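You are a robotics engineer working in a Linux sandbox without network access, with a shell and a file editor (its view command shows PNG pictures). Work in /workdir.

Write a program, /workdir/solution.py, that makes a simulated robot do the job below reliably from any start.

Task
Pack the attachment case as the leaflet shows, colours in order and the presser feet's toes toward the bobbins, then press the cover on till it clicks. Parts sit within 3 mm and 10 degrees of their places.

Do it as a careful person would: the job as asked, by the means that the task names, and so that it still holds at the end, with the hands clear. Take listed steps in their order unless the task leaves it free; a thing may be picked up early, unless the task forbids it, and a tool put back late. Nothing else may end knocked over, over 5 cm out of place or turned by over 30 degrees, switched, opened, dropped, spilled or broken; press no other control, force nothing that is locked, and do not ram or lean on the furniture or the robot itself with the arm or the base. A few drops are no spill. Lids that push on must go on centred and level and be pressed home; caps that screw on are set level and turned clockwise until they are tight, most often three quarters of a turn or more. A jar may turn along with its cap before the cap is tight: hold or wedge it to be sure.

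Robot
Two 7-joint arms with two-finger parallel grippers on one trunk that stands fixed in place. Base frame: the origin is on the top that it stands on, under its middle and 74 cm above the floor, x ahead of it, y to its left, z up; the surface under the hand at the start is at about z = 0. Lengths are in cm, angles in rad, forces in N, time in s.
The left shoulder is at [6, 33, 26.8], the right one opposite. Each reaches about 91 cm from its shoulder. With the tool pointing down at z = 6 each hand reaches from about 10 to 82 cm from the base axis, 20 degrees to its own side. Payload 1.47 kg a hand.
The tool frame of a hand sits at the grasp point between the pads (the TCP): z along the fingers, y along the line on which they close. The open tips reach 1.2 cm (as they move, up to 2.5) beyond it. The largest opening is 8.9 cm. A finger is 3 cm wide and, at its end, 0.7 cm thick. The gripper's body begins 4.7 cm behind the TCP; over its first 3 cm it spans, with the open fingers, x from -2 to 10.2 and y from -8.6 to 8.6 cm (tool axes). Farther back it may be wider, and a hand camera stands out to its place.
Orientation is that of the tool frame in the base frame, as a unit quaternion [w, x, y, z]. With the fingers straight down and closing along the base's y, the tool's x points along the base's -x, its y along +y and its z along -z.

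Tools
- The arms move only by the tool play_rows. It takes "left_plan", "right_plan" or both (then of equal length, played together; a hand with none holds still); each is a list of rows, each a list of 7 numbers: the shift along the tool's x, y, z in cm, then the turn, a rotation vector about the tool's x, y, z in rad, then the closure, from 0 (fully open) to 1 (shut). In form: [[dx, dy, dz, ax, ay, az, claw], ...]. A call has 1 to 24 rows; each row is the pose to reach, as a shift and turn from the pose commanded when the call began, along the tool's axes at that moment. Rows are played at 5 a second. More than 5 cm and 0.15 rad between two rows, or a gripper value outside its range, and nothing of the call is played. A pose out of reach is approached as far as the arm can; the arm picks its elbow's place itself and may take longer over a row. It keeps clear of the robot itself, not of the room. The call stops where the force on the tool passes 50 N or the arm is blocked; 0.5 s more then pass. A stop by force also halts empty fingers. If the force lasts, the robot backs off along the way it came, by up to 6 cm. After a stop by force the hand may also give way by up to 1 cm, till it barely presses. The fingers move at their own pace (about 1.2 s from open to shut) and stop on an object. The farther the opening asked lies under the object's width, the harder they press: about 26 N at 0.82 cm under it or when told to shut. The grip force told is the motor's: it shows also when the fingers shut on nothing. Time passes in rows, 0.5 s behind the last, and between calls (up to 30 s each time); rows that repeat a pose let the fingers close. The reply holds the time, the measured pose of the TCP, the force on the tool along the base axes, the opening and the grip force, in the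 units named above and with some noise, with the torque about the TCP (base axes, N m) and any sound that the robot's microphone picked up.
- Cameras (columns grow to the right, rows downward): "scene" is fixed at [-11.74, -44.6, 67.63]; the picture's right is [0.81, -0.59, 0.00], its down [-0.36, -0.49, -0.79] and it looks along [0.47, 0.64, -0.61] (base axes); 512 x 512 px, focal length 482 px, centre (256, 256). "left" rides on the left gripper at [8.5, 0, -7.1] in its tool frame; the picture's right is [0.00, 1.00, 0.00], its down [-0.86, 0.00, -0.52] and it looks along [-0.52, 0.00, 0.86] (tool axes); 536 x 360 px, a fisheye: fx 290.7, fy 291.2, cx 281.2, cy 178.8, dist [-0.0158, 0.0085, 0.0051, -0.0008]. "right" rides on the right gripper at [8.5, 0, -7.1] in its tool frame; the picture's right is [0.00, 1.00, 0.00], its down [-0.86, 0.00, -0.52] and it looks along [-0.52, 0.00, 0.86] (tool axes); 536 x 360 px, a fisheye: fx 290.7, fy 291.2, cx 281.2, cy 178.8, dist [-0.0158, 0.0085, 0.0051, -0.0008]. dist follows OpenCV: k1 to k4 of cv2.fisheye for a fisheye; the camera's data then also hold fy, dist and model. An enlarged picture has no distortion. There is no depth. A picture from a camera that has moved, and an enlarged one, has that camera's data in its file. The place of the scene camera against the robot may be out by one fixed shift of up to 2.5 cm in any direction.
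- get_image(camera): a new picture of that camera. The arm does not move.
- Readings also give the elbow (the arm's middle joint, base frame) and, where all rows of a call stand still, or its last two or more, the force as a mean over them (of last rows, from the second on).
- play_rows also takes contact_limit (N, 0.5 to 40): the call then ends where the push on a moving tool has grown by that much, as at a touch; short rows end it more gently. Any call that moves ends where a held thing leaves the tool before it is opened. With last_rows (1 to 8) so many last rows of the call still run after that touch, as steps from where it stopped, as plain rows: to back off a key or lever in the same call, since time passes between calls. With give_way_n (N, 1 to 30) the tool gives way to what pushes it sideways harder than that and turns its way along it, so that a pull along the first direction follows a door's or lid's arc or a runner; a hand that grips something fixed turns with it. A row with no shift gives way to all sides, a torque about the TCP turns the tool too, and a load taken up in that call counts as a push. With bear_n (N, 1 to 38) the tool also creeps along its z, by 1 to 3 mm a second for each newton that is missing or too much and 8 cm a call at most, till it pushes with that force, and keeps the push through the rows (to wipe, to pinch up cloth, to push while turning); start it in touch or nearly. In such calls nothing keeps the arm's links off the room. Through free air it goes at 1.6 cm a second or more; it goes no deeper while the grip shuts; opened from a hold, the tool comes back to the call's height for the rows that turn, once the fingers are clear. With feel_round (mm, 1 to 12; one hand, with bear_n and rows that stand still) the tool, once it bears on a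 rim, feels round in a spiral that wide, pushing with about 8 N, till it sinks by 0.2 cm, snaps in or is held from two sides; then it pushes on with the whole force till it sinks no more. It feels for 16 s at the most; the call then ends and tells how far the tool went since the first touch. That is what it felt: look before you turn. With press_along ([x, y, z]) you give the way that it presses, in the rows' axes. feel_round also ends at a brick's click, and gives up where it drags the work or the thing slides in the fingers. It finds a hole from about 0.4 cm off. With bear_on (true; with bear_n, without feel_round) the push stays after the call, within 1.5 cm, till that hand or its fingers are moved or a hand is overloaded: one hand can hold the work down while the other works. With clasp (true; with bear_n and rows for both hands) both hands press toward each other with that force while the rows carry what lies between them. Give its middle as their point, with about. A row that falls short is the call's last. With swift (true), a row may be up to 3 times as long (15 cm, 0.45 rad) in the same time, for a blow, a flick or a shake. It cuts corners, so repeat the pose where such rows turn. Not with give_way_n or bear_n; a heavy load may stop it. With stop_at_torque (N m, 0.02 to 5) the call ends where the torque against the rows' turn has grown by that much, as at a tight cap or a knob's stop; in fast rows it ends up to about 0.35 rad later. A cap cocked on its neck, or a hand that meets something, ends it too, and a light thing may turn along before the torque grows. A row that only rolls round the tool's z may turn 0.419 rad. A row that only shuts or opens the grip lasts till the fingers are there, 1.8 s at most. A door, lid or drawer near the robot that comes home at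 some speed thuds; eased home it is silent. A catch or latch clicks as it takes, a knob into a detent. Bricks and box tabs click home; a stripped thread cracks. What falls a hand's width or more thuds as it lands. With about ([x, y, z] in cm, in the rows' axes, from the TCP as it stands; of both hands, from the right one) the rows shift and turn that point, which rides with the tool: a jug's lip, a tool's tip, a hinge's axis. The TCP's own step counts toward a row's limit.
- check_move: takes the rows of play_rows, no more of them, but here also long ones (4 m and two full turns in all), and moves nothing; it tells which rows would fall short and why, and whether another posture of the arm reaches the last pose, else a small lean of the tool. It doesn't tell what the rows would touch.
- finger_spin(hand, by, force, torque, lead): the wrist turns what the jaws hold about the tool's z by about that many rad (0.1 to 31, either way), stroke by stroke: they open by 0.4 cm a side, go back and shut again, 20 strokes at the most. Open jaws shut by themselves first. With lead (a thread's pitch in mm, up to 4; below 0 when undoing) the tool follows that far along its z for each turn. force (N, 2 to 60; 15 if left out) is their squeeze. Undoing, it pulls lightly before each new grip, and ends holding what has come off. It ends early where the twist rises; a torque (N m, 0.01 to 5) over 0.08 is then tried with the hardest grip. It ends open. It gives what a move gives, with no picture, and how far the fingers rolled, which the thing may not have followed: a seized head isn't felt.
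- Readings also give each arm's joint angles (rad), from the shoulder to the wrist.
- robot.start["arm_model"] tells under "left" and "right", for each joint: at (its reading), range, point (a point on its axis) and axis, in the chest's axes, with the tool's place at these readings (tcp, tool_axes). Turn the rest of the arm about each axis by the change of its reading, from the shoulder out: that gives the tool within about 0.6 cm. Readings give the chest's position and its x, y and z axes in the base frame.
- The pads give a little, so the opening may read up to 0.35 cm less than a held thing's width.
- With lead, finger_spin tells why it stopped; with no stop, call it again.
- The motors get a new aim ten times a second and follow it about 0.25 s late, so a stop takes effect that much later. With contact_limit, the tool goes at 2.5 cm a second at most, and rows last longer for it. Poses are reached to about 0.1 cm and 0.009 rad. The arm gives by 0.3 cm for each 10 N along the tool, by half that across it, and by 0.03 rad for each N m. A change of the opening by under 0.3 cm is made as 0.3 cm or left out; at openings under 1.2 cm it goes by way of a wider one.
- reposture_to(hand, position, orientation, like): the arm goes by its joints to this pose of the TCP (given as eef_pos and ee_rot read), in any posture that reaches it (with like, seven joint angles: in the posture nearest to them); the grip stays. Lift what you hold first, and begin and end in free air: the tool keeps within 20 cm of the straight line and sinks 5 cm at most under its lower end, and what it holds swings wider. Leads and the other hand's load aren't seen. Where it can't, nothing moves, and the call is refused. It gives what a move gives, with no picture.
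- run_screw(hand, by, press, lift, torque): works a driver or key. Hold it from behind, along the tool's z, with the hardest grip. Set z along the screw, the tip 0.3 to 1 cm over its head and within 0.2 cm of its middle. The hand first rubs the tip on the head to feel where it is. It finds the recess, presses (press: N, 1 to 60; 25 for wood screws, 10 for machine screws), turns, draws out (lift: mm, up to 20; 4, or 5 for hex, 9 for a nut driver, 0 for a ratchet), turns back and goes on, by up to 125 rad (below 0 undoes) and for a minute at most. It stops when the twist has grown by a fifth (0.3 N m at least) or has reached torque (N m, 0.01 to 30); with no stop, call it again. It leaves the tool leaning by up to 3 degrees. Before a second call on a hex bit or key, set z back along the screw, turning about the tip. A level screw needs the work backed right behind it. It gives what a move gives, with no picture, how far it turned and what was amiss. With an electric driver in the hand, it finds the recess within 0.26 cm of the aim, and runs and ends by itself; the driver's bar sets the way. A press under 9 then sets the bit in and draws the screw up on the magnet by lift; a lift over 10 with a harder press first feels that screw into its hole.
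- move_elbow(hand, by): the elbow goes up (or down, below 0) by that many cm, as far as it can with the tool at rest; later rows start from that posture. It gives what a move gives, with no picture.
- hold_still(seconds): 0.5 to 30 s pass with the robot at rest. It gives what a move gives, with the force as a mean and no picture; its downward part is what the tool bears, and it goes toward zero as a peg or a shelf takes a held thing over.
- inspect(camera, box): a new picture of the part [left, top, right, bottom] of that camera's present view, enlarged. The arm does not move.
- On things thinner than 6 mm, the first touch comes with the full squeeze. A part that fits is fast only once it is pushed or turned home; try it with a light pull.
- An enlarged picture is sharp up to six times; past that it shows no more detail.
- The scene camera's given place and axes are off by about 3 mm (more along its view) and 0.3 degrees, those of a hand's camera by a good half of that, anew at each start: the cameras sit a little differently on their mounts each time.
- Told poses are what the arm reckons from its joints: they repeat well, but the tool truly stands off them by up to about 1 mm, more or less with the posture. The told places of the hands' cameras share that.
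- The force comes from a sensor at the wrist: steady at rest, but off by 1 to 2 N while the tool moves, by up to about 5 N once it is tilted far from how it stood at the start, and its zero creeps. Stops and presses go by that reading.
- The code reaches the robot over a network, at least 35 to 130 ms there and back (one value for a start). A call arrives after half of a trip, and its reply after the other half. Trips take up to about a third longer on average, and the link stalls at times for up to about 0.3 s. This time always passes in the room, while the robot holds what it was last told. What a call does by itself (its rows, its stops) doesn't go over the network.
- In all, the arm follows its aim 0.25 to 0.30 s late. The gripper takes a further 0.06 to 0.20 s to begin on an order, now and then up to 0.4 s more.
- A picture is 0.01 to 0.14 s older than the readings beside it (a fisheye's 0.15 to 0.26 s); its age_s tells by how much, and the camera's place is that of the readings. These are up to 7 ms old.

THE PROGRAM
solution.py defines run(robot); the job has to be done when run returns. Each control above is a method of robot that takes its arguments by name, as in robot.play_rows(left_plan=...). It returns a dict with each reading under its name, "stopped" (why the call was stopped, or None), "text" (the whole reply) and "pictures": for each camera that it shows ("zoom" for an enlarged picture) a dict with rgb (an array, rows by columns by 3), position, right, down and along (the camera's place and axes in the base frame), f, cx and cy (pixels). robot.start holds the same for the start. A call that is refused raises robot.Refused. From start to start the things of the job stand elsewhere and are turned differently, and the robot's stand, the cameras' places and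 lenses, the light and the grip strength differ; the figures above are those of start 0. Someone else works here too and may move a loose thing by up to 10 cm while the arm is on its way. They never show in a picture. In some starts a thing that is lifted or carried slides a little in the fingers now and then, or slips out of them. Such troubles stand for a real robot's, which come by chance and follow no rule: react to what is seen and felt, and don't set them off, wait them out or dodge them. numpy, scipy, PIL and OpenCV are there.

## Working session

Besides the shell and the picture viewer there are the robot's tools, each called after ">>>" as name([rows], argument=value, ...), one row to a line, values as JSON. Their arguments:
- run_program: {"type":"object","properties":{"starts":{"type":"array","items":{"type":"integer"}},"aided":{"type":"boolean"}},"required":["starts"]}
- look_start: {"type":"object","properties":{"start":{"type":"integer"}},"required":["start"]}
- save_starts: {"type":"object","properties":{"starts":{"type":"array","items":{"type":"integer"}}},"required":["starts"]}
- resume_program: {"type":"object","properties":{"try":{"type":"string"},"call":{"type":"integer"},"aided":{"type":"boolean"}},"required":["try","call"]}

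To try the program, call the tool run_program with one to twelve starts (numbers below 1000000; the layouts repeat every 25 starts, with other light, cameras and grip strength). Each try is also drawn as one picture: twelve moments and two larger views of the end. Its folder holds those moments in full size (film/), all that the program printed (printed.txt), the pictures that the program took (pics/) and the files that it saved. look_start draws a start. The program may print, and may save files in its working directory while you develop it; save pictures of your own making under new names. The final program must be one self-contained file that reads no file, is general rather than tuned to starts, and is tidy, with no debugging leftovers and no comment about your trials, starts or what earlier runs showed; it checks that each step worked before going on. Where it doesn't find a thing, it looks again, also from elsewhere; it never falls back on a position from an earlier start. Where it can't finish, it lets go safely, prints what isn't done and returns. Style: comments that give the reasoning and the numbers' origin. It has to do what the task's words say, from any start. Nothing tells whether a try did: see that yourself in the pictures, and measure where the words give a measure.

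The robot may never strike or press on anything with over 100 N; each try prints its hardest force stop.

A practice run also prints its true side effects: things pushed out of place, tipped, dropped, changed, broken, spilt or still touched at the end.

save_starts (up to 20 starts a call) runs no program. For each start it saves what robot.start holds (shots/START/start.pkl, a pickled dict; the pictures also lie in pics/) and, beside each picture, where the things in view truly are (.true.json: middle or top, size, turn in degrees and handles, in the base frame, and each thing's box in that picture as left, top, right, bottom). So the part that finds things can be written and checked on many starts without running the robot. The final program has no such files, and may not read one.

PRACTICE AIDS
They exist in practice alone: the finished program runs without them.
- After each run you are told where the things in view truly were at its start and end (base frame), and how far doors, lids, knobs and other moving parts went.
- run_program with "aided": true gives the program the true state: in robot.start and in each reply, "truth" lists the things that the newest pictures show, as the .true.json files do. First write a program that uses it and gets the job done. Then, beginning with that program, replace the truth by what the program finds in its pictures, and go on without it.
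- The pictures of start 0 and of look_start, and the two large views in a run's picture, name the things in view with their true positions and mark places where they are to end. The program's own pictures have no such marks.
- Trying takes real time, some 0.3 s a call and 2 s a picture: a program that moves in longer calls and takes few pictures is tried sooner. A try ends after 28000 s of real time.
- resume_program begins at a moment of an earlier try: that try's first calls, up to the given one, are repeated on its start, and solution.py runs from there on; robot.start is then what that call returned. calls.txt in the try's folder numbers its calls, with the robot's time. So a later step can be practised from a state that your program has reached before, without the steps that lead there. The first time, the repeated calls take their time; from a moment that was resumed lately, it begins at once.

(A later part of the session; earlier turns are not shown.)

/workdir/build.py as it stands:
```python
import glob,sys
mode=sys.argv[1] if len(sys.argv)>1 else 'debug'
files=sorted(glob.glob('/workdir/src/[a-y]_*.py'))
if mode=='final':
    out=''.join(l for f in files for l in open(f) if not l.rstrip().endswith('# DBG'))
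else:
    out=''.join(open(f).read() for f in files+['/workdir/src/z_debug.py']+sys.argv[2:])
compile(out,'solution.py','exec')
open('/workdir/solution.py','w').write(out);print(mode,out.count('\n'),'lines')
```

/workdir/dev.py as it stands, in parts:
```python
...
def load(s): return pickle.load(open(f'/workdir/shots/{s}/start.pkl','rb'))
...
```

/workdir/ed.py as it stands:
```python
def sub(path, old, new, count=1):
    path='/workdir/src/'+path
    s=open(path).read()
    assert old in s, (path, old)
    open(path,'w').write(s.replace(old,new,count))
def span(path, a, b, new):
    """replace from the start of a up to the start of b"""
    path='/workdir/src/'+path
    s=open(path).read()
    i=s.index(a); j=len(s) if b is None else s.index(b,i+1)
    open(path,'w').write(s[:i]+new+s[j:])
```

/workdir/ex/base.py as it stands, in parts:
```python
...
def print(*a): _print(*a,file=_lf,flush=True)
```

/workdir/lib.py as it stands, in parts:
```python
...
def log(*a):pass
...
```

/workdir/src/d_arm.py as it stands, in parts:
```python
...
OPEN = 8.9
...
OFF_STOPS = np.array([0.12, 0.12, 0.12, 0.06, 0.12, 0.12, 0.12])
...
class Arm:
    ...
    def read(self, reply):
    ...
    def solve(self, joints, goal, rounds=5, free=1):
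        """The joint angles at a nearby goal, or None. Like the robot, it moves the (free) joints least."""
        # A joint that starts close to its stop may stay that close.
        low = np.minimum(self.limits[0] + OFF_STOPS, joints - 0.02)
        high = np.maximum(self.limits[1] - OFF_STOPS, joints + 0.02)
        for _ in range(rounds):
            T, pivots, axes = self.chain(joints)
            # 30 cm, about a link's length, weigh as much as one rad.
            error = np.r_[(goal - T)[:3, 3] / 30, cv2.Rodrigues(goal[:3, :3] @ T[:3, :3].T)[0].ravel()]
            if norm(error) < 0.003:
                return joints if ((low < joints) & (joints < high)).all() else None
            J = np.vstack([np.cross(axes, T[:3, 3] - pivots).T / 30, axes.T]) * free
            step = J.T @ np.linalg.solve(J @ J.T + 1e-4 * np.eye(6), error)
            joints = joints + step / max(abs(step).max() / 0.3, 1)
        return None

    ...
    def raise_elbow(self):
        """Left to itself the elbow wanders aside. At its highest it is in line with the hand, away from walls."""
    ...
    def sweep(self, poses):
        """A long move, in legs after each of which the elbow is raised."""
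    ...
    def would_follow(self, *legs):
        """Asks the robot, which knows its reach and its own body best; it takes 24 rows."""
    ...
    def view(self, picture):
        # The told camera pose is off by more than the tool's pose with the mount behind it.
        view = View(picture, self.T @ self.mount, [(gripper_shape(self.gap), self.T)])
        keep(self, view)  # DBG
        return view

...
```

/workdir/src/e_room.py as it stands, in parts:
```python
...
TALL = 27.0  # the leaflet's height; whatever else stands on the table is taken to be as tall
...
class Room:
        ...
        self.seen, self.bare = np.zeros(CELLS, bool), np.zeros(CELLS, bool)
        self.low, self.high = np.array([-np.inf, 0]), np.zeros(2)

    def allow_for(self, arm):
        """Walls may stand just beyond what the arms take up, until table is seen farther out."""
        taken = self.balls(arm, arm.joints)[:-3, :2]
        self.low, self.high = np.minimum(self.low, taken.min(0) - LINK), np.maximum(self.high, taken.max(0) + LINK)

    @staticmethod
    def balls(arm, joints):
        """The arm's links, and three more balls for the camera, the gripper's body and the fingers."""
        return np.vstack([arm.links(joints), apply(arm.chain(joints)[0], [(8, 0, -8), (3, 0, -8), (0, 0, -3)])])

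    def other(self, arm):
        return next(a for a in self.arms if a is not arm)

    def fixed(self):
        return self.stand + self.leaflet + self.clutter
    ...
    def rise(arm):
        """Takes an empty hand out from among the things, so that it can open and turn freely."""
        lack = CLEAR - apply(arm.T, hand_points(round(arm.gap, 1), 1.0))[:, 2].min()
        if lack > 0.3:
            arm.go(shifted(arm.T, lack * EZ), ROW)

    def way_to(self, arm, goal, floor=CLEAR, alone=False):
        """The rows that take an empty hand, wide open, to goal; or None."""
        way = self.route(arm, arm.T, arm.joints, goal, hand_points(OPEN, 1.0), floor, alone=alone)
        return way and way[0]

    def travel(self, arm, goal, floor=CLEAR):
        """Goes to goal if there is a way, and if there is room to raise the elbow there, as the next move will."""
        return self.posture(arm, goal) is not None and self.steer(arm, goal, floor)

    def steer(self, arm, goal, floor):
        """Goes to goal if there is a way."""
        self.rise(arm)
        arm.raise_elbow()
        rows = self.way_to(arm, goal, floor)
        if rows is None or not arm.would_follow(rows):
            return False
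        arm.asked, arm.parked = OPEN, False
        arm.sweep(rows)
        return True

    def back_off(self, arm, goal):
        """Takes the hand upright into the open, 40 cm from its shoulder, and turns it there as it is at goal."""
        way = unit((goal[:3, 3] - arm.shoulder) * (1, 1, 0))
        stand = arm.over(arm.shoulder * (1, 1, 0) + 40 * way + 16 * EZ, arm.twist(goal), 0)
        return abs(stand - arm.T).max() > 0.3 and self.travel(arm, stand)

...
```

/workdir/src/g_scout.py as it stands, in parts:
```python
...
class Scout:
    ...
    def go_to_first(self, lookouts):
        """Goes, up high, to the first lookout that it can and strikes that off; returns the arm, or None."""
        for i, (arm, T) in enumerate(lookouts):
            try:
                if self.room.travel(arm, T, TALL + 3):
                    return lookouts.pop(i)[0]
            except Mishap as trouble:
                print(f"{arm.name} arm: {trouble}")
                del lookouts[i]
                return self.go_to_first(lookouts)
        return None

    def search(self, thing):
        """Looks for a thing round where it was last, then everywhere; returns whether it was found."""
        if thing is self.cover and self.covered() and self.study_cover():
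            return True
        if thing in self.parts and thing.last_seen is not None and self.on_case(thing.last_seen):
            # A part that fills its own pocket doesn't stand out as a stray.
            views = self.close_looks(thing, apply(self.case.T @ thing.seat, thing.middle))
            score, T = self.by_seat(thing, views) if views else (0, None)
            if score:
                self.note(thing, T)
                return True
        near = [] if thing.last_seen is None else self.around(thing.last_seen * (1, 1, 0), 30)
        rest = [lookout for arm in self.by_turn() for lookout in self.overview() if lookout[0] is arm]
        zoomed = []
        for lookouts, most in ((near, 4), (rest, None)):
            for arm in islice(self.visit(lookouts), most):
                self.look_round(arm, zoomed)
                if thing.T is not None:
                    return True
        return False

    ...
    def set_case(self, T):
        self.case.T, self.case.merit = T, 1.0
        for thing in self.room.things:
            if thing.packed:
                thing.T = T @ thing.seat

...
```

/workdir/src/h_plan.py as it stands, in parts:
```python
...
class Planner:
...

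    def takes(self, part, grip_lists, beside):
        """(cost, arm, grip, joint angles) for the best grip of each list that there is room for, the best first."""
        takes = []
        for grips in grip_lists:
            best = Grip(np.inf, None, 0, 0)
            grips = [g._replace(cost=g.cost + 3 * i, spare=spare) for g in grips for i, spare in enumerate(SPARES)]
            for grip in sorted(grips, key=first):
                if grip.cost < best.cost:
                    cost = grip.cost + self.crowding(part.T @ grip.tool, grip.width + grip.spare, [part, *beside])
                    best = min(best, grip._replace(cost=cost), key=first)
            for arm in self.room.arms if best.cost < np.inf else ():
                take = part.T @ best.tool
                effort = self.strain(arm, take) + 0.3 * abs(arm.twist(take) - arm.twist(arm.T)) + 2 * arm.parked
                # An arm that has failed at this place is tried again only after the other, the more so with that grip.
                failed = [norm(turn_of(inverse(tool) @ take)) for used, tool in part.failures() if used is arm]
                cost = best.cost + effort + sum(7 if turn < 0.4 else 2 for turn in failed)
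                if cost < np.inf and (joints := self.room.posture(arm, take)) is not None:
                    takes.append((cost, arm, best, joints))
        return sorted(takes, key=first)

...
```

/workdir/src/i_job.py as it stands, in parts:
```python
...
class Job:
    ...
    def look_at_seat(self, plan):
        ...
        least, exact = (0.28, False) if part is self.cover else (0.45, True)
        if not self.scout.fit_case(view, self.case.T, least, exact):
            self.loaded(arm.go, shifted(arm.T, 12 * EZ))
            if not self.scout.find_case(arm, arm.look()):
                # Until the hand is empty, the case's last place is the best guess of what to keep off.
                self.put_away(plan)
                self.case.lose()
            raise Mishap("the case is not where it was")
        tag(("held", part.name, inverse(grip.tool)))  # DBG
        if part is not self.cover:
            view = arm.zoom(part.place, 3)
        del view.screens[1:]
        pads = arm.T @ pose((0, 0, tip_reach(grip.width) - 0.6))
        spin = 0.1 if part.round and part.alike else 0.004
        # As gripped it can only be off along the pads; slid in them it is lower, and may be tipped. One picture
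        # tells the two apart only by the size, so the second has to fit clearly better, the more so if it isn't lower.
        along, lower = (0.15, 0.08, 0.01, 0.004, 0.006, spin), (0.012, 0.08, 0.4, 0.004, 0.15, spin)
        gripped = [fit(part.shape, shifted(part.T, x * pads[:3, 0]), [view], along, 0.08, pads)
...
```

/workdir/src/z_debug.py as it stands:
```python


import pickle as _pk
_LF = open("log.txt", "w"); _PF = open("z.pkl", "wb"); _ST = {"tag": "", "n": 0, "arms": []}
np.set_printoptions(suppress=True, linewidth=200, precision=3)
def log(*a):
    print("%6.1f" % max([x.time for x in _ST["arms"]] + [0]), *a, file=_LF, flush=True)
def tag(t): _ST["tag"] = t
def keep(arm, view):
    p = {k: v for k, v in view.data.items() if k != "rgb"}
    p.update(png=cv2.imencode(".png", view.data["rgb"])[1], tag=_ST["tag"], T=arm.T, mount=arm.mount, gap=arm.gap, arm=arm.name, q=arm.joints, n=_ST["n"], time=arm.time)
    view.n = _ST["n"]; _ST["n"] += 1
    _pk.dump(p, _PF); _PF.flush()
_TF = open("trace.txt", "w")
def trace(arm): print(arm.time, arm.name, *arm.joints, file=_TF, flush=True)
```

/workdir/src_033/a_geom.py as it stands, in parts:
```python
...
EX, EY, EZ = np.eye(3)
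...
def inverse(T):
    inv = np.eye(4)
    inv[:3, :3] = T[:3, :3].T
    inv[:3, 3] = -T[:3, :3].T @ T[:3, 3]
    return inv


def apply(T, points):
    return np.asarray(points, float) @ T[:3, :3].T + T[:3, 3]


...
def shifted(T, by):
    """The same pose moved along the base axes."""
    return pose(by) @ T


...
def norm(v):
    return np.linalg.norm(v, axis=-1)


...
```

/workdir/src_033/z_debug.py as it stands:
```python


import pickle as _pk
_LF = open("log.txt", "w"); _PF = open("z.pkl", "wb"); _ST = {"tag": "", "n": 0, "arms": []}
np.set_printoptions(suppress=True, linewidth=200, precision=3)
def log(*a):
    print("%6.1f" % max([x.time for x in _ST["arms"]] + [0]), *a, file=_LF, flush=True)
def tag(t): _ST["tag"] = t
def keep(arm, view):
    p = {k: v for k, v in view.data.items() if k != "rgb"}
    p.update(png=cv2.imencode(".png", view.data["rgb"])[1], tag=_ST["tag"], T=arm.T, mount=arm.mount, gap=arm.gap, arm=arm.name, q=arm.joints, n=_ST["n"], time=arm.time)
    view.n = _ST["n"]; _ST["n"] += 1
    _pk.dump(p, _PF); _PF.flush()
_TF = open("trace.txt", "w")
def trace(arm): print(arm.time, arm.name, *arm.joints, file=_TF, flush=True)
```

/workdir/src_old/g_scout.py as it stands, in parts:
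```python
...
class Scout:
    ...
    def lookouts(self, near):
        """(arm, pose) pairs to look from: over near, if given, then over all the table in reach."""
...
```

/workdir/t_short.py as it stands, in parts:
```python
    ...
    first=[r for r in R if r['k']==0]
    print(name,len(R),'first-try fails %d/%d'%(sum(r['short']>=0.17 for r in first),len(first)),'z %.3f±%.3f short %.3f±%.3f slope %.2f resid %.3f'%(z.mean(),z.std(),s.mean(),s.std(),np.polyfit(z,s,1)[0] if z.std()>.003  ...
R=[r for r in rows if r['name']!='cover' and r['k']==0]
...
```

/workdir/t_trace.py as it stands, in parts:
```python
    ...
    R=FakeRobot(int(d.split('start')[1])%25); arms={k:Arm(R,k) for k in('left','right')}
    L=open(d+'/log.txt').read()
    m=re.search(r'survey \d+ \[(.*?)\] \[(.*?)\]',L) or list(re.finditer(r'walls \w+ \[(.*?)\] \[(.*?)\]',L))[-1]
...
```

View /workdir/v/a.png

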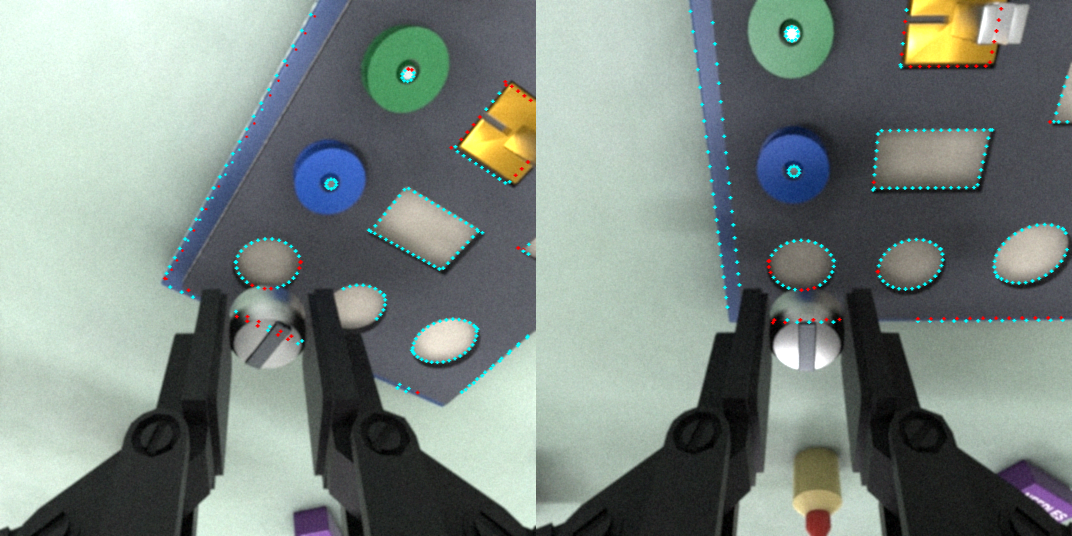

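```bash
cd /workdir && cat > tmp.py <<'E'
from lib import *
import glob,re
rows=[]
for r in sorted(glob.glob('runs/03[0-8]_*')):
    try: L=open(r+'/log.txt').read().split('\n')
    except OSError: continue
    cal=None;k=0;last=None;need=[]
    for l in L:
        w=l.replace('[',' ').replace(']',' ').split()
        if len(w)<2: continue
        if w[1]=='carry': k=0
        if w[1:3]==['case','fit']: last=(int(w[3]),*map(float,w[5:11]))
        if w[1]=='probe' and 'cover' not in l:
            if k==0: need.append((last,float(w[w.index('short')+1]),' '.join(w[2:w.index('short')])))
            k+=1
    f=open(r+'/z.pkl','rb'); eyes={}
    while True:
        try:p=pickle.load(f)
        except EOFError:break
        eyes[p['n']]=((p['T']@p['mount'])[:3,3],p['T'][:3,3])
    C=np.array([x[0][1:3] for x in need]); c=np.median(C,0)
    for (n,x,y,z,*t),short,name in need:
        e,tcp=eyes[n]; d=(tcp-e)[:2]; d/=norm(d)
        rows.append((z,short,(np.array([x,y])-c)@d,norm(np.array([x,y])-c),'bobbin' in name and 'case' not in name))
R=np.array(rows); print(len(R),'z std',R[:,0].std(),'pct',np.percentile(abs(R[:,0]),[50,90,99,100]))
for lo,hi in((-1,-0.12),(-0.12,-0.07),(-0.07,-0.03),(-0.03,0.03),(0.03,0.07),(0.07,0.12),(0.12,1)):
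    m=(R[:,0]>=lo)&(R[:,0]<hi)&(R[:,3]<0.4)
    if m.any(): print(lo,hi,m.sum(),'rim %.2f'%(R[m,1]>0.17).mean(),'along %.3f'%R[m,2].mean(),'short %.3f'%np.median(R[m,1]))
E
python tmp.py
```

```text
639 z std 0.04244921408011411 pct [0.023 0.068 0.136 0.205]
-1 -0.12 9 rim 0.67 along 0.082 short 0.350
-0.12 -0.07 13 rim 0.15 along 0.065 short 0.040
-0.07 -0.03 63 rim 0.11 along 0.016 short 0.040
-0.03 0.03 382 rim 0.15 along 0.010 short 0.010
0.03 0.07 137 rim 0.24 along -0.004 short -0.010
0.07 0.12 33 rim 0.21 along -0.005 short -0.010
0.12 1 2 rim 0.00 along -0.017 short -0.060
numpy/_core/fromnumeric.py:3860: RuntimeWarning: Mean of empty slice.
  return _methods._mean(a, axis=axis, dtype=dtype,
numpy/_core/_methods.py:144: RuntimeWarning: invalid value encountered in scalar divide
  ret = ret.dtype.type(ret / rcount)
```

```bash
cd /workdir && cat > tmp.py <<'E'
from ed import *
sub('d_arm.py','''        # A joint that starts close to its stop may stay that close.
        low = np.minimum(self.limits[0] + OFF_STOPS, joints - 0.02)
        high = np.maximum(self.limits[1] - OFF_STOPS, joints + 0.02)''','''        # A joint that is now close to its stop may stay that close.
        low = np.minimum(self.limits[0] + OFF_STOPS, self.joints - 0.02)
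        high = np.maximum(self.limits[1] - OFF_STOPS, self.joints + 0.02)''')
span('e_room.py','''        """Goes to goal if there is a way."""''','''    def back_off''','''        """Goes to goal if there is a way; returns whether it got there."""
        self.rise(arm)
        arm.raise_elbow()
        rows = self.way_to(arm, goal, floor)
        if rows is None or not arm.would_follow(rows):
            return False
        arm.asked, arm.parked = OPEN, False
        try:
            arm.sweep(rows)
        except Mishap as trouble:
            print(f"{arm.name} arm: {trouble}")
            log("MISHAP in steer", arm.name, trouble, arm.T[:3, 3], arm.joints)  # DBG
            return False
        return True

''')
span('g_scout.py','''        for i, (arm, T) in enumerate(lookouts):
            try:''','''    def search(self''','''        for i, (arm, T) in enumerate(lookouts):
            if self.room.travel(arm, T, TALL + 3):
                return lookouts.pop(i)[0]
        return None

''')
span('h_plan.py','''    @staticmethod
    def strain(arm, tool):''','''    def takes(self''','''    def strain(self, arm, tool):
        """A cost for a wrist near its stop and an arm near its limits, 17 and 71 cm from shoulder to wrist.

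        Within 24 cm of the other shoulder the wrist is hemmed in, too: the elbow can't swing there.
        """
        twist, wrist = abs(arm.twist(tool)), apply(tool, -24.7 * EZ)
        reach, across = norm(wrist - arm.shoulder), norm(wrist - self.room.other(arm).shoulder)
        if twist > 2.9 or not 17 < reach < 71:
            return np.inf
        return 4 * max(twist - 2, 0) ** 2 + 0.3 * max(26 - reach, reach - 60, 0) + 0.5 * max(24 - across, 0)

''')
sub('i_job.py','''        tag(("held", part.name, inverse(grip.tool)))  # DBG
''','''        # With few of its edges in view the case's distance is unsure. The arm's own error in height is under 0.7 mm.
        ray, height = goal[:3, 3] - view.eye, self.case.T[2, 3]
        self.scout.set_case(shifted(self.case.T, (np.clip(height, -0.07, 0.07) - height) * ray / ray[2]))
        tag(("held", part.name, inverse(grip.tool)))  # DBG
''')
E
python tmp.py; grep -h -B3 "probe cover" runs/03[1238]*/log.txt | grep "case fit" | tr -d '[]' | awk '{print $8}' | sort -n | tr '\n' ' '; awk 'length>120 && !/# DBG/' src/[a-y]*.py; python t_begin.py 2>&1 | tail
```

```text
-0.01 -0.006 -0.006 -0.004 -0.003 -0.002 -0. 0. 0.001 0.001 0.002 0.002 0.002 0.002 0.003 0.004 0.004 0.005 0.005 0.006 0.006 0.006 0.007 0.008 0.008 0.008 0.009 0.009 0.01 0.01 0.01 0.011 0.011 0.013 0.021 0.023 9 9 ['lout[53 -1]', 'rout[ 41 -49]', 'lback', 'rback'] wall 4.4 apart 33.9  [-0.5  0. ]
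414 14 ['lout[49 32]', 'rout[ 45 -13]', 'lback', 'rback'] wall 6.2 apart 29.0  [0. 0.]
537 12 ['lout[53  5]', 'rout[ 46 -45]', 'lback', 'rback'] wall 4.6 apart 34.3  [ 0.    -3.098]
```

```bash
cd /workdir && nohup sh -c 'MOVES=0.05 python sim.py 0.15 52 $(seq 525 549) > v/s1.txt 2>&1' >/dev/null 2>&1 &
cd /workdir && python build.py debug; cp -r src src_039
```

```text
debug 2576 lines
```

>>> run_program(starts=[700,701,702,703,704,705,706,707,708,709,710,711])

```text
start 700: the program ran to its end; ended at 551 s after 368 calls; force stops 0; side effects: none; picture: runs/039_start700/film.png
truly, at the start (base frame, cm): plastic bobbin middle [36.2, -18.1, 0.5], turned 48.0 degrees; plastic bobbin middle [29.9, 2.7, 0.5], turned 133.0 degrees; plastic bobbin middle [46.7, 11.9, 0.5], turned -155.0 degrees; plastic bobbin middle [24.0, 1.7, 0.5], turned 100.0 degrees; bobbin case middle [44.3, 5.8, 0.7], turned 122.0 degrees; bobbin case middle [47.4, -13.8, 0.7], turned -128.0 degrees; zip foot middle [17.0, 4.8, 1.2], turned -97.0 degrees; gliding foot middle [46.0, -2.3, 1.2], turned 130.0 degrees; hemming foot middle [24.0, -2.8, 1.2], turned 7.0 degrees; needle pack middle [51.3, 2.5, 0.8], turned -14.0 degrees; needle pack middle [38.4, 3.2, 0.8], turned 155.0 degrees; oil bottle middle [40.4, -5.6, 2.1], turned -32.0 degrees; seam guide middle [58.2, -9.1, 0.8], turned -10.0 degrees; clear cover middle [37.6, 55.6, 3.5], turned -94.0 degrees; case leaflet middle [62.3, 29.6, 13.3], turned -90.0 degrees; attachment case middle [36.0, 23.5, 1.3], turned -90.0 degrees
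truly, at the end (base frame, cm): plastic bobbin middle [31.5, 31.0, 2.1], turned 140.0 degrees; plastic bobbin middle [31.5, 27.4, 2.1], turned -137.0 degrees; plastic bobbin middle [31.5, 23.8, 2.1], turned -156.0 degrees; plastic bobbin middle [31.5, 20.2, 2.1], turned 100.0 degrees; bobbin case middle [31.7, 16.1, 1.9], turned 90.0 degrees; bobbin case middle [35.7, 16.1, 1.9], turned -90.0 degrees; zip foot middle [35.8, 31.3, 2.4], turned -90.0 degrees; gliding foot middle [35.8, 27.6, 2.4], turned -90.0 degrees; hemming foot middle [35.8, 24.0, 2.4], turned -90.0 degrees; needle pack middle [40.5, 29.9, 2.0], turned 90.0 degrees; needle pack middle [40.4, 23.7, 2.0], turned -90.0 degrees; oil bottle middle [40.0, 16.4, 3.3], turned -33.0 degrees; seam guide middle [35.8, 20.1, 2.0], turned 90.0 degrees; clear cover middle [36.0, 23.5, 4.5], turned -90.0 degrees; winder leaflet middle [42.9, -60.0, 13.3], turned -90.0 degrees; scrap tray middle [19.0, -79.5, 1.3], turned -90.0 degrees
hemming foot: it slipped out of the fingers
All parts are packed, and the cover has clicked home.

start 701: the program ran to its end; ended at 634 s after 404 calls; force stops 0; side effects: none; picture: runs/039_start701/film.png
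truly, at the start (base frame, cm): plastic bobbin middle [12.0, 14.7, 0.5], turned -16.0 degrees; plastic bobbin middle [42.0, -3.8, 0.5], turned 59.0 degrees; plastic bobbin middle [20.0, 16.1, 0.5], turned -100.0 degrees; plastic bobbin middle [47.8, 19.9, 0.5], turned -148.0 degrees; bobbin case middle [41.6, -13.8, 0.7], turned -113.0 degrees; bobbin case middle [18.3, -12.7, 0.7], turned -23.0 degrees; zip foot middle [59.0, 4.2, 1.2], turned -93.0 degrees; gliding foot middle [29.4, -6.0, 1.2], turned 90.0 degrees; hemming foot middle [48.7, -12.0, 1.2], turned 22.0 degrees; needle pack middle [39.7, 3.7, 0.8], turned 95.0 degrees; needle pack middle [59.8, -2.9, 0.8], turned -37.0 degrees; oil bottle middle [48.3, 36.5, 2.1], turned -155.0 degrees; seam guide middle [54.5, -16.1, 0.8], turned -164.0 degrees; clear cover middle [26.1, 51.5, 3.5], turned 66.0 degrees; attachment case middle [36.0, 23.5, 1.3], turned -90.0 degrees; case leaflet middle [61.9, 27.5, 13.3], turned -90.0 degrees
truly, at the end (base frame, cm): plastic bobbin middle [31.4, 31.0, 2.1], turned -17.0 degrees; plastic bobbin middle [31.5, 27.4, 2.1], turned 61.0 degrees; plastic bobbin middle [31.5, 23.8, 2.1], turned -100.0 degrees; plastic bobbin middle [31.5, 20.2, 2.1], turned 122.0 degrees; bobbin case middle [31.7, 16.1, 1.9], turned -90.0 degrees; bobbin case middle [35.8, 16.1, 1.9], turned -90.0 degrees; zip foot middle [35.8, 31.2, 2.4], turned -90.0 degrees; gliding foot middle [35.7, 27.5, 2.4], turned -90.0 degrees; hemming foot middle [35.8, 24.0, 2.4], turned -90.0 degrees; needle pack middle [40.4, 29.9, 2.0], turned 90.0 degrees; needle pack middle [40.4, 23.7, 2.0], turned -90.0 degrees; oil bottle middle [40.0, 16.5, 3.3], turned -155.0 degrees; seam guide middle [35.8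, 20.1, 2.0], turned -90.0 degrees; clear cover middle [36.0, 23.5, 4.5], turned 90.0 degrees; winder leaflet middle [42.9, -60.0, 13.3], turned -90.0 degrees; scrap tray middle [19.0, -79.5, 1.3], turned -90.0 degrees
All parts are packed, and the cover has clicked home.

start 702: the program ran to its end; ended at 554 s after 375 calls; force stops 0; side effects: none; picture: runs/039_start702/film.png
truly, at the start (base frame, cm): plastic bobbin middle [38.4, -17.7, 0.5], turned 54.0 degrees; plastic bobbin middle [46.5, 2.9, 0.5], turned -109.0 degrees; plastic bobbin middle [46.7, -7.3, 0.5], turned -4.0 degrees; plastic bobbin middle [28.1, -2.8, 0.5], turned 155.0 degrees; bobbin case middle [43.5, -18.8, 0.7], turned 61.0 degrees; bobbin case middle [18.2, 12.1, 0.7], turned -58.0 degrees; zip foot middle [24.1, 5.8, 1.2], turned -164.0 degrees; gliding foot middle [43.2, 8.6, 1.2], turned -145.0 degrees; hemming foot middle [36.2, -5.1, 1.2], turned -29.0 degrees; needle pack middle [15.7, 6.0, 0.8], turned 152.0 degrees; needle pack middle [27.8, -19.4, 0.8], turned -168.0 degrees; oil bottle middle [23.0, -10.2, 2.1], turned 140.0 degrees; seam guide middle [56.6, -7.7, 0.8], turned 135.0 degrees; clear cover middle [32.0, 61.5, 3.5], turned -6.0 degrees; case leaflet middle [60.6, 25.4, 13.3], turned -91.0 degrees; attachment case middle [36.0, 23.5, 1.3], turned -90.0 degrees
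truly, at the end (base frame, cm): plastic bobbin middle [31.5, 31.0, 2.1], turned 144.0 degrees; plastic bobbin middle [31.5, 27.4, 2.1], turned -75.0 degrees; plastic bobbin middle [31.5, 23.8, 2.1], turned -5.0 degrees; plastic bobbin middle [31.4, 20.2, 2.1], turned 157.0 degrees; bobbin case middle [35.7, 16.1, 1.9], turned 90.0 degrees; bobbin case middle [31.7, 16.1, 1.9], turned -90.0 degrees; zip foot middle [35.8, 31.2, 2.4], turned -90.0 degrees; gliding foot middle [35.8, 27.6, 2.4], turned -90.0 degrees; hemming foot middle [35.8, 24.0, 2.4], turned -90.0 degrees; needle pack middle [40.4, 29.9, 2.0], turned -90.0 degrees; needle pack middle [40.3, 23.7, 2.0], turned -90.0 degrees; oil bottle middle [40.0, 16.5, 3.3], turned 140.0 degrees; seam guide middle [35.8, 20.1, 2.0], turned 90.0 degrees; clear cover middle [36.0, 23.5, 4.5], turned -90.0 degrees; winder leaflet middle [42.9, -60.0, 13.3], turned -90.0 degrees; scrap tray middle [19.0, -79.5, 1.3], turned -90.0 degrees
yellow bobbin: it slipped out of the fingers
zip foot: it slipped out of the fingers
All parts are packed, and the cover has clicked home.

start 703: the program ran to its end; ended at 1540 s after 1051 calls; force stops 0; side effects: none; picture: runs/039_start703/film.png
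truly, at the start (base frame, cm): plastic bobbin middle [9.2, -19.4, 0.5], turned 35.0 degrees; plastic bobbin middle [36.8, -36.1, 0.5], turned 25.0 degrees; plastic bobbin middle [40.6, -55.4, 0.5], turned -89.0 degrees; plastic bobbin middle [54.4, -36.9, 0.5], turned -165.0 degrees; bobbin case middle [19.3, -41.0, 0.7], turned 99.0 degrees; bobbin case middle [40.0, -44.4, 0.7], turned 173.0 degrees; zip foot middle [31.5, -38.8, 1.2], turned -19.0 degrees; gliding foot middle [22.7, -34.6, 1.2], turned -65.0 degrees; hemming foot middle [49.5, -34.7, 1.2], turned -122.0 degrees; needle pack middle [33.6, -29.1, 0.8], turned 101.0 degrees; needle pack middle [18.7, -2.3, 0.8], turned -136.0 degrees; oil bottle middle [14.6, -21.0, 2.1], turned -59.0 degrees; seam guide middle [25.5, -50.9, 0.8], turned -115.0 degrees; clear cover middle [20.0, 14.5, 3.5], turned 23.0 degrees; case leaflet middle [52.8, -6.6, 13.3], turned -83.0 degrees; felt washer middle [0.5, -78.2, 1.9], turned -90.0 degrees
truly, at the end (base frame, cm): plastic bobbin middle [26.5, -4.0, 2.1], turned 16.0 degrees; plastic bobbin middle [26.5, -7.6, 2.1], turned 174.0 degrees; plastic bobbin middle [26.5, -11.2, 2.1], turned 1.0 degrees; plastic bobbin middle [26.5, -14.8, 2.1], turned -67.0 degrees; bobbin case middle [30.8, -18.9, 1.9], turned 90.0 degrees; bobbin case middle [26.7, -18.9, 1.9], turned -88.0 degrees; zip foot middle [30.8, -3.8, 2.4], turned -90.0 degrees; gliding foot middle [30.8, -7.4, 2.4], turned -90.0 degrees; hemming foot middle [30.8, -11.0, 2.4], turned -90.0 degrees; needle pack middle [35.4, -5.1, 2.0], turned 90.0 degrees; needle pack middle [35.4, -11.2, 2.0], turned -90.0 degrees; oil bottle middle [35.1, -18.5, 3.3], turned -98.0 degrees; seam guide middle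 [28.6, -19.3, 2.7], turned -173.0 degrees; clear cover middle [20.0, 14.5, 3.5], turned 23.0 degrees; winder leaflet middle [37.9, -95.0, 13.3], turned -90.0 degrees
yellow bobbin: it slipped out of the fingers
oil bottle: it slipped out of the fingers
seam guide: it slipped out of the fingers
seam guide: it slipped out of the fingers
seam guide: it was not found
seam guide: it was not found
seam guide: it was not found
Not done: seam guide, cover

start 704: the program ran to its end; ended at 665 s after 453 calls; force stops 1, the hardest at 80 N; side effects: none; picture: runs/039_start704/film.png
truly, at the start (base frame, cm): plastic bobbin middle [33.9, -25.1, 0.5], turned 24.0 degrees; plastic bobbin middle [12.7, 4.4, 0.5], turned -13.0 degrees; plastic bobbin middle [25.8, -3.2, 0.5], turned 74.0 degrees; plastic bobbin middle [21.1, -9.1, 0.5], turned 165.0 degrees; bobbin case middle [38.6, -0.5, 0.7], turned 42.0 degrees; bobbin case middle [13.8, 9.4, 0.7], turned -132.0 degrees; zip foot middle [44.4, 2.8, 1.2], turned -2.0 degrees; gliding foot middle [43.7, 24.9, 1.2], turned -29.0 degrees; hemming foot middle [41.0, -9.5, 1.2], turned -149.0 degrees; needle pack middle [48.7, -12.9, 0.8], turned -1.0 degrees; needle pack middle [40.1, -23.6, 0.8], turned -35.0 degrees; oil bottle middle [26.6, -10.7, 2.1], turned 95.0 degrees; seam guide middle [56.2, -4.4, 0.8], turned -111.0 degrees; clear cover middle [30.4, 47.4, 3.5], turned 42.0 degrees; case leaflet middle [56.9, 22.5, 13.3], turned -90.0 degrees; attachment case middle [31.0, 18.5, 1.3], turned -90.0 degrees
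truly, at the end (base frame, cm): plastic bobbin middle [26.4, 26.0, 2.1], turned 113.0 degrees; plastic bobbin middle [26.5, 22.4, 2.1], turned 23.0 degrees; plastic bobbin middle [26.5, 18.8, 2.1], turned 73.0 degrees; plastic bobbin middle [26.4, 15.2, 2.1], turned -105.0 degrees; bobbin case middle [30.7, 11.1, 1.9], turned 90.0 degrees; bobbin case middle [26.7, 11.1, 1.9], turned -90.0 degrees; zip foot middle [30.8, 26.2, 2.4], turned -90.0 degrees; gliding foot middle [30.7, 22.5, 2.4], turned -90.0 degrees; hemming foot middle [30.8, 19.0, 2.4], turned -90.0 degrees; needle pack middle [35.4, 24.9, 2.0], turned 90.0 degrees; needle pack middle [35.4, 18.7, 2.0], turned -90.0 degrees; oil bottle middle [35.0, 11.6, 3.3], turned 96.0 degrees; seam guide middle [30.8, 15.1, 2.0], turned -90.0 degrees; clear cover middle [31.0, 18.5, 4.5], turned -90.0 degrees; winder leaflet middle [37.9, -65.0, 13.3], turned -90.0 degrees; scrap tray middle [14.0, -84.5, 1.3], turned -90.0 degrees
yellow bobbin: the jaws did not close on it as they should
gliding foot: it slipped out of the fingers
gliding foot: the move was stopped: stopped in row 10 (right hand): the arm was blocked (forearm on something outside); the commanded pose is now the measured one
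All parts are packed, and the cover has clicked home.

start 705: the program ran to its end; ended at 634 s after 428 calls; force stops 0; side effects: none; picture: runs/039_start705/film.png
truly, at the start (base frame, cm): plastic bobbin middle [36.0, 9.6, 0.5], turned -140.0 degrees; plastic bobbin middle [20.2, -8.5, 0.5], turned 111.0 degrees; plastic bobbin middle [12.1, 16.9, 0.5], turned -33.0 degrees; plastic bobbin middle [19.4, -14.1, 0.5], turned -69.0 degrees; bobbin case middle [22.6, 4.1, 0.7], turned -24.0 degrees; bobbin case middle [12.3, -7.6, 0.7], turned -60.0 degrees; zip foot middle [46.0, -6.2, 1.2], turned 56.0 degrees; gliding foot middle [27.9, -12.0, 1.2], turned 78.0 degrees; hemming foot middle [14.5, 4.5, 1.2], turned -55.0 degrees; needle pack middle [51.8, -11.1, 0.8], turned 46.0 degrees; needle pack middle [41.5, 0.5, 0.8], turned 145.0 degrees; oil bottle middle [44.1, -18.0, 2.1], turned 164.0 degrees; seam guide middle [52.2, 1.1, 0.8], turned 157.0 degrees; clear cover middle [18.0, 56.0, 3.5], turned 24.0 degrees; case leaflet middle [56.4, 31.2, 13.3], turned -85.0 degrees; attachment case middle [31.0, 23.5, 1.3], turned -90.0 degrees
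truly, at the end (base frame, cm): plastic bobbin middle [26.5, 31.0, 2.1], turned -141.0 degrees; plastic bobbin middle [26.5, 27.4, 2.1], turned 113.0 degrees; plastic bobbin middle [26.5, 23.8, 2.1], turned -38.0 degrees; plastic bobbin middle [26.5, 20.2, 2.1], turned -69.0 degrees; bobbin case middle [30.7, 16.1, 1.9], turned 90.0 degrees; bobbin case middle [26.8, 16.1, 1.9], turned -90.0 degrees; zip foot middle [30.8, 31.2, 2.4], turned -90.0 degrees; gliding foot middle [30.9, 27.6, 2.4], turned -90.0 degrees; hemming foot middle [30.8, 24.0, 2.4], turned -90.0 degrees; needle pack middle [35.5, 29.9, 2.0], turned 90.0 degrees; needle pack middle [35.4, 23.7, 2.0], turned 90.0 degrees; oil bottle middle [35.1, 16.5, 3.3], turned 165.0 degrees; seam guide middle [30.9, 20.1, 2.0], turned -90.0 degrees; clear cover middle [31.0, 23.5, 4.5], turned -90.0 degrees; winder leaflet middle [37.9, -60.0, 13.3], turned -90.0 degrees; scrap tray middle [14.0, -79.5, 1.3], turned -90.0 degrees
orange needle pack: it slipped out of the fingers
All parts are packed, and the cover has clicked home.

start 706: the program ran to its end; ended at 575 s after 363 calls; force stops 0; side effects: none; picture: runs/039_start706/film.png
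truly, at the start (base frame, cm): plastic bobbin middle [20.5, -29.7, 0.5], turned -63.0 degrees; plastic bobbin middle [43.0, -11.9, 0.5], turned -100.0 degrees; plastic bobbin middle [40.8, -19.8, 0.5], turned 74.0 degrees; plastic bobbin middle [47.4, -14.5, 0.5], turned -74.0 degrees; bobbin case middle [37.6, -9.7, 0.7], turned -4.0 degrees; bobbin case middle [24.0, -21.1, 0.7], turned 65.0 degrees; zip foot middle [9.8, -4.4, 1.2], turned -120.0 degrees; gliding foot middle [14.4, -14.1, 1.2], turned -160.0 degrees; hemming foot middle [35.8, -23.2, 1.2], turned -85.0 degrees; needle pack middle [30.9, -17.4, 0.8], turned 173.0 degrees; needle pack middle [38.1, 9.8, 0.8], turned 113.0 degrees; oil bottle middle [8.1, -17.4, 2.1], turned 43.0 degrees; seam guide middle [32.1, -7.3, 0.8], turned -75.0 degrees; clear cover middle [27.3, 43.9, 3.5], turned -179.0 degrees; case leaflet middle [51.9, 12.5, 13.3], turned -90.0 degrees; attachment case middle [26.0, 8.5, 1.3], turned -90.0 degrees
truly, at the end (base frame, cm): plastic bobbin middle [21.5, 16.0, 2.1], turned -63.0 degrees; plastic bobbin middle [21.5, 12.4, 2.1], turned -98.0 degrees; plastic bobbin middle [21.5, 8.8, 2.1], turned 74.0 degrees; plastic bobbin middle [21.5, 5.2, 2.1], turned -74.0 degrees; bobbin case middle [25.7, 1.2, 1.9], turned 90.0 degrees; bobbin case middle [21.7, 1.1, 1.9], turned 90.0 degrees; zip foot middle [25.8, 16.2, 2.4], turned -90.0 degrees; gliding foot middle [25.8, 12.7, 2.4], turned -90.0 degrees; hemming foot middle [25.9, 9.0, 2.4], turned -90.0 degrees; needle pack middle [30.4, 15.0, 2.0], turned -90.0 degrees; needle pack middle [30.4, 8.7, 2.0], turned 90.0 degrees; oil bottle middle [30.0, 1.5, 3.3], turned 44.0 degrees; seam guide middle [25.8, 5.1,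 2.0], turned -90.0 degrees; clear cover middle [26.0, 8.5, 4.5], turned 90.0 degrees; winder leaflet middle [32.9, -75.0, 13.3], turned -90.0 degrees
hemming foot: it is not where it was
All parts are packed, and the cover has clicked home.

start 707: the program ran to its end; ended at 868 s after 534 calls; force stops 0; side effects: none; picture: runs/039_start707/film.png
truly, at the start (base frame, cm): plastic bobbin middle [25.2, 23.4, 0.5], turned 85.0 degrees; plastic bobbin middle [48.7, -14.5, 0.5], turned -10.0 degrees; plastic bobbin middle [19.1, 20.6, 0.5], turned 42.0 degrees; plastic bobbin middle [24.1, 10.7, 0.5], turned 81.0 degrees; bobbin case middle [32.1, 0.4, 0.7], turned -168.0 degrees; bobbin case middle [29.5, -13.4, 0.7], turned 93.0 degrees; zip foot middle [19.3, -8.8, 1.2], turned 73.0 degrees; gliding foot middle [63.5, 5.7, 1.2], turned 18.0 degrees; hemming foot middle [25.1, -5.3, 1.2], turned 176.0 degrees; needle pack middle [44.2, 7.3, 0.8], turned 69.0 degrees; needle pack middle [10.9, 9.3, 0.8], turned 63.0 degrees; oil bottle middle [18.8, 25.3, 2.1], turned -78.0 degrees; seam guide middle [63.3, -13.7, 0.8], turned 3.0 degrees; clear cover middle [29.0, 50.5, 3.5], turned -104.0 degrees; case leaflet middle [60.3, 32.5, 13.3], turned -85.0 degrees; attachment case middle [36.0, 23.5, 1.3], turned -90.0 degrees
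truly, at the end (base frame, cm): plastic bobbin middle [31.5, 31.0, 2.1], turned 85.0 degrees; plastic bobbin middle [31.5, 27.4, 2.1], turned 80.0 degrees; plastic bobbin middle [31.5, 23.9, 2.1], turned 42.0 degrees; plastic bobbin middle [31.5, 20.2, 2.1], turned 81.0 degrees; bobbin case middle [35.7, 16.1, 1.9], turned -90.0 degrees; bobbin case middle [31.8, 16.1, 1.9], turned 90.0 degrees; zip foot middle [35.8, 31.2, 2.4], turned -90.0 degrees; gliding foot middle [35.8, 27.6, 2.4], turned -90.0 degrees; hemming foot middle [35.8, 24.0, 2.4], turned -90.0 degrees; needle pack middle [40.4, 29.9, 2.0], turned 90.0 degrees; needle pack middle [40.5, 23.7, 2.0], turned 90.0 degrees; oil bottle middle [40.0, 16.5, 3.3], turned -80.0 degrees; seam guide middle [35.9, 20.1, 2.0], turned -89.0 degrees; clear cover middle [36.0, 23.5, 4.5], turned -90.0 degrees; winder leaflet middle [42.9, -60.0, 13.3], turned -90.0 degrees; scrap tray middle [19.0, -79.5, 1.3], turned -90.0 degrees
gliding foot: it slipped out of the fingers
seam guide: it slipped out of the fingers
seam guide: it slipped out of the fingers
All parts are packed, and the cover has clicked home.

start 708: the program ran to its end; ended at 545 s after 362 calls; force stops 0; side effects: none; picture: runs/039_start708/film.png
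truly, at the start (base frame, cm): plastic bobbin middle [43.7, -12.5, 0.5], turned -18.0 degrees; plastic bobbin middle [28.9, 3.1, 0.5], turned -113.0 degrees; plastic bobbin middle [42.9, 12.2, 0.5], turned -128.0 degrees; plastic bobbin middle [51.7, -6.0, 0.5], turned -72.0 degrees; bobbin case middle [44.1, 1.2, 0.7], turned -83.0 degrees; bobbin case middle [45.9, -7.1, 0.7], turned 112.0 degrees; zip foot middle [54.4, -19.4, 1.2], turned 178.0 degrees; gliding foot middle [37.3, 33.3, 1.2], turned 171.0 degrees; hemming foot middle [57.0, -12.6, 1.2], turned -172.0 degrees; needle pack middle [29.5, -4.5, 0.8], turned 178.0 degrees; needle pack middle [20.2, -7.0, 0.8], turned 131.0 degrees; oil bottle middle [40.4, -4.4, 2.1], turned -87.0 degrees; seam guide middle [43.0, -17.2, 0.8], turned 120.0 degrees; clear cover middle [32.2, 49.7, 3.5], turned 138.0 degrees; case leaflet middle [56.9, 22.5, 13.3], turned -90.0 degrees; attachment case middle [31.0, 18.5, 1.3], turned -90.0 degrees
truly, at the end (base frame, cm): plastic bobbin middle [26.5, 26.0, 2.1], turned -19.0 degrees; plastic bobbin middle [26.5, 22.4, 2.1], turned -113.0 degrees; plastic bobbin middle [26.5, 18.8, 2.1], turned 143.0 degrees; plastic bobbin middle [26.5, 15.2, 2.1], turned 20.0 degrees; bobbin case middle [30.8, 11.1, 1.9], turned -90.0 degrees; bobbin case middle [26.8, 11.1, 1.9], turned 90.0 degrees; zip foot middle [30.8, 26.2, 2.4], turned -90.0 degrees; gliding foot middle [30.8, 22.6, 2.4], turned -90.0 degrees; hemming foot middle [30.9, 19.0, 2.4], turned -90.0 degrees; needle pack middle [35.5, 24.9, 2.0], turned -90.0 degrees; needle pack middle [35.4, 18.7, 2.0], turned 90.0 degrees; oil bottle middle [35.1, 11.5, 3.3], turned -87.0 degrees; seam guide middle [30.9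, 15.0, 2.0], turned -90.0 degrees; clear cover middle [31.0, 18.5, 4.5], turned 90.0 degrees; winder leaflet middle [37.9, -65.0, 13.3], turned -90.0 degrees; scrap tray middle [14.0, -84.5, 1.3], turned -90.0 degrees
All parts are packed, and the cover has clicked home.

start 709: the program ran to its end; ended at 624 s after 417 calls; force stops 0; side effects: none; picture: runs/039_start709/film.png
truly, at the start (base frame, cm): plastic bobbin middle [30.6, -41.2, 0.5], turned -51.0 degrees; plastic bobbin middle [37.7, -3.1, 0.5], turned -25.0 degrees; plastic bobbin middle [14.8, -40.0, 0.5], turned 151.0 degrees; plastic bobbin middle [2.8, -12.7, 0.5], turned 163.0 degrees; bobbin case middle [33.9, -16.6, 0.7], turned 23.0 degrees; bobbin case middle [10.1, -9.7, 0.7], turned 3.0 degrees; zip foot middle [40.9, -30.9, 1.2], turned -124.0 degrees; gliding foot middle [37.7, -12.0, 1.2], turned -131.0 degrees; hemming foot middle [8.6, -17.1, 1.2], turned -14.0 degrees; needle pack middle [29.4, -29.7, 0.8], turned 162.0 degrees; needle pack middle [16.0, -12.3, 0.8], turned 163.0 degrees; oil bottle middle [48.8, -32.5, 2.1], turned 160.0 degrees; seam guide middle [26.8, -18.2, 0.8], turned -166.0 degrees; clear cover middle [28.2, 29.0, 3.5], turned 163.0 degrees; case leaflet middle [52.4, 7.2, 13.3], turned -89.0 degrees; attachment case middle [26.0, 3.5, 1.3], turned -90.0 degrees
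truly, at the end (base frame, cm): plastic bobbin middle [21.5, 10.9, 2.1], turned 39.0 degrees; plastic bobbin middle [21.5, 7.4, 2.1], turned -132.0 degrees; plastic bobbin middle [21.5, 3.8, 2.1], turned -114.0 degrees; plastic bobbin middle [21.5, 0.2, 2.1], turned -113.0 degrees; bobbin case middle [25.6, -3.9, 1.9], turned 90.0 degrees; bobbin case middle [21.7, -3.9, 1.9], turned 90.0 degrees; zip foot middle [25.8, 11.2, 2.4], turned -90.0 degrees; gliding foot middle [25.7, 7.6, 2.4], turned -90.0 degrees; hemming foot middle [25.8, 3.9, 2.4], turned -90.0 degrees; needle pack middle [30.4, 9.9, 2.0], turned -90.0 degrees; needle pack middle [30.3, 3.7, 2.0], turned 90.0 degrees; oil bottle middle [30.1, -3.5, 3.3], turned 160.0 degrees; seam guide middle [25.8, 0.1, 2.0], turned -90.0 degrees; clear cover middle [26.0, 3.4, 4.5], turned 90.0 degrees; winder leaflet middle [32.9, -80.0, 13.3], turned -90.0 degrees
yellow bobbin: it is not where it was
All parts are packed, and the cover has clicked home.

start 710: the program ran to its end; ended at 506 s after 344 calls; force stops 0; side effects: none; picture: runs/039_start710/film.png
truly, at the start (base frame, cm): plastic bobbin middle [31.0, 1.0, 0.5], turned -104.0 degrees; plastic bobbin middle [32.0, 5.3, 0.5], turned -160.0 degrees; plastic bobbin middle [37.1, 37.9, 0.5], turned 65.0 degrees; plastic bobbin middle [21.3, 22.6, 0.5], turned -83.0 degrees; bobbin case middle [15.2, 2.4, 0.7], turned 13.0 degrees; bobbin case middle [21.0, -3.5, 0.7], turned 45.0 degrees; zip foot middle [61.0, -12.2, 1.2], turned 80.0 degrees; gliding foot middle [48.1, 21.6, 1.2], turned -5.0 degrees; hemming foot middle [17.4, 18.1, 1.2], turned -138.0 degrees; needle pack middle [31.5, -6.6, 0.8], turned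 36.0 degrees; needle pack middle [43.5, 7.8, 0.8], turned -50.0 degrees; oil bottle middle [55.4, -4.1, 2.1], turned -169.0 degrees; seam guide middle [17.8, 11.4, 0.8], turned -45.0 degrees; clear cover middle [26.4, 54.3, 3.5], turned -145.0 degrees; attachment case middle [36.0, 23.5, 1.3], turned -90.0 degrees; case leaflet middle [61.7, 24.4, 13.3], turned -93.0 degrees
truly, at the end (base frame, cm): plastic bobbin middle [31.5, 31.0, 2.1], turned -15.0 degrees; plastic bobbin middle [31.5, 27.4, 2.1], turned -158.0 degrees; plastic bobbin middle [31.5, 23.8, 2.1], turned 66.0 degrees; plastic bobbin middle [31.5, 20.2, 2.1], turned -83.0 degrees; bobbin case middle [31.7, 16.2, 1.9], turned 90.0 degrees; bobbin case middle [35.7, 16.1, 1.9], turned 90.0 degrees; zip foot middle [35.8, 31.2, 2.4], turned -90.0 degrees; gliding foot middle [35.8, 27.6, 2.4], turned -90.0 degrees; hemming foot middle [35.8, 24.1, 2.4], turned -90.0 degrees; needle pack middle [40.4, 29.8, 2.0], turned 90.0 degrees; needle pack middle [40.4, 23.6, 2.0], turned -90.0 degrees; oil bottle middle [40.1, 16.5, 3.3], turned -169.0 degrees; seam guide middle [35.8, 20.1, 2.0], turned 90.0 degrees; clear cover middle [36.0, 23.5, 4.5], turned 90.0 degrees; winder leaflet middle [42.9, -60.0, 13.3], turned -90.0 degrees; scrap tray middle [19.0, -79.5, 1.3], turned -90.0 degrees
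All parts are packed, and the cover has clicked home.

start 711: the program ran to its end; ended at 552 s after 382 calls; force stops 0; side effects: none; picture: runs/039_start711/film.png
truly, at the start (base frame, cm): plastic bobbin middle [45.5, 0.2, 0.5], turned 54.0 degrees; plastic bobbin middle [47.1, 16.0, 0.5], turned -118.0 degrees; plastic bobbin middle [52.0, -2.0, 0.5], turned -94.0 degrees; plastic bobbin middle [61.5, -4.1, 0.5], turned 35.0 degrees; bobbin case middle [30.7, 8.6, 0.7], turned 44.0 degrees; bobbin case middle [39.0, -12.9, 0.7], turned -116.0 degrees; zip foot middle [41.0, 1.9, 1.2], turned -23.0 degrees; gliding foot middle [39.6, -18.3, 1.2], turned 118.0 degrees; hemming foot middle [26.4, -9.2, 1.2], turned -67.0 degrees; needle pack middle [30.2, -15.4, 0.8], turned -11.0 degrees; needle pack middle [68.1, -4.8, 0.8], turned -76.0 degrees; oil bottle middle [45.8, 7.2, 2.1], turned -144.0 degrees; seam guide middle [21.1, 7.6, 0.8], turned -171.0 degrees; clear cover middle [25.3, 51.6, 3.5], turned 43.0 degrees; attachment case middle [36.0, 23.5, 1.3], turned -90.0 degrees; case leaflet middle [62.5, 32.1, 13.3], turned -91.0 degrees
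truly, at the end (base frame, cm): plastic bobbin middle [31.5, 31.1, 2.1], turned 54.0 degrees; plastic bobbin middle [31.5, 27.4, 2.1], turned -113.0 degrees; plastic bobbin middle [31.5, 23.8, 2.1], turned -94.0 degrees; plastic bobbin middle [31.5, 20.2, 2.1], turned 34.0 degrees; bobbin case middle [31.7, 16.1, 1.9], turned 90.0 degrees; bobbin case middle [35.7, 16.1, 1.9], turned -90.0 degrees; zip foot middle [35.8, 31.2, 2.4], turned -90.0 degrees; gliding foot middle [35.8, 27.6, 2.4], turned -90.0 degrees; hemming foot middle [35.8, 24.0, 2.4], turned -90.0 degrees; needle pack middle [40.4, 29.9, 2.0], turned 90.0 degrees; needle pack middle [40.4, 23.7, 2.0], turned -90.0 degrees; oil bottle middle [40.0, 16.5, 3.3], turned -143.0 degrees; seam guide middle [35.8, 20.1, 2.0], turned -90.0 degrees; clear cover middle [36.0, 23.5, 4.5], turned -90.0 degrees; winder leaflet middle [42.9, -60.0, 13.3], turned -90.0 degrees; scrap tray middle [19.0, -79.5, 1.3], turned -90.0 degrees
All parts are packed, and the cover has clicked home.
```

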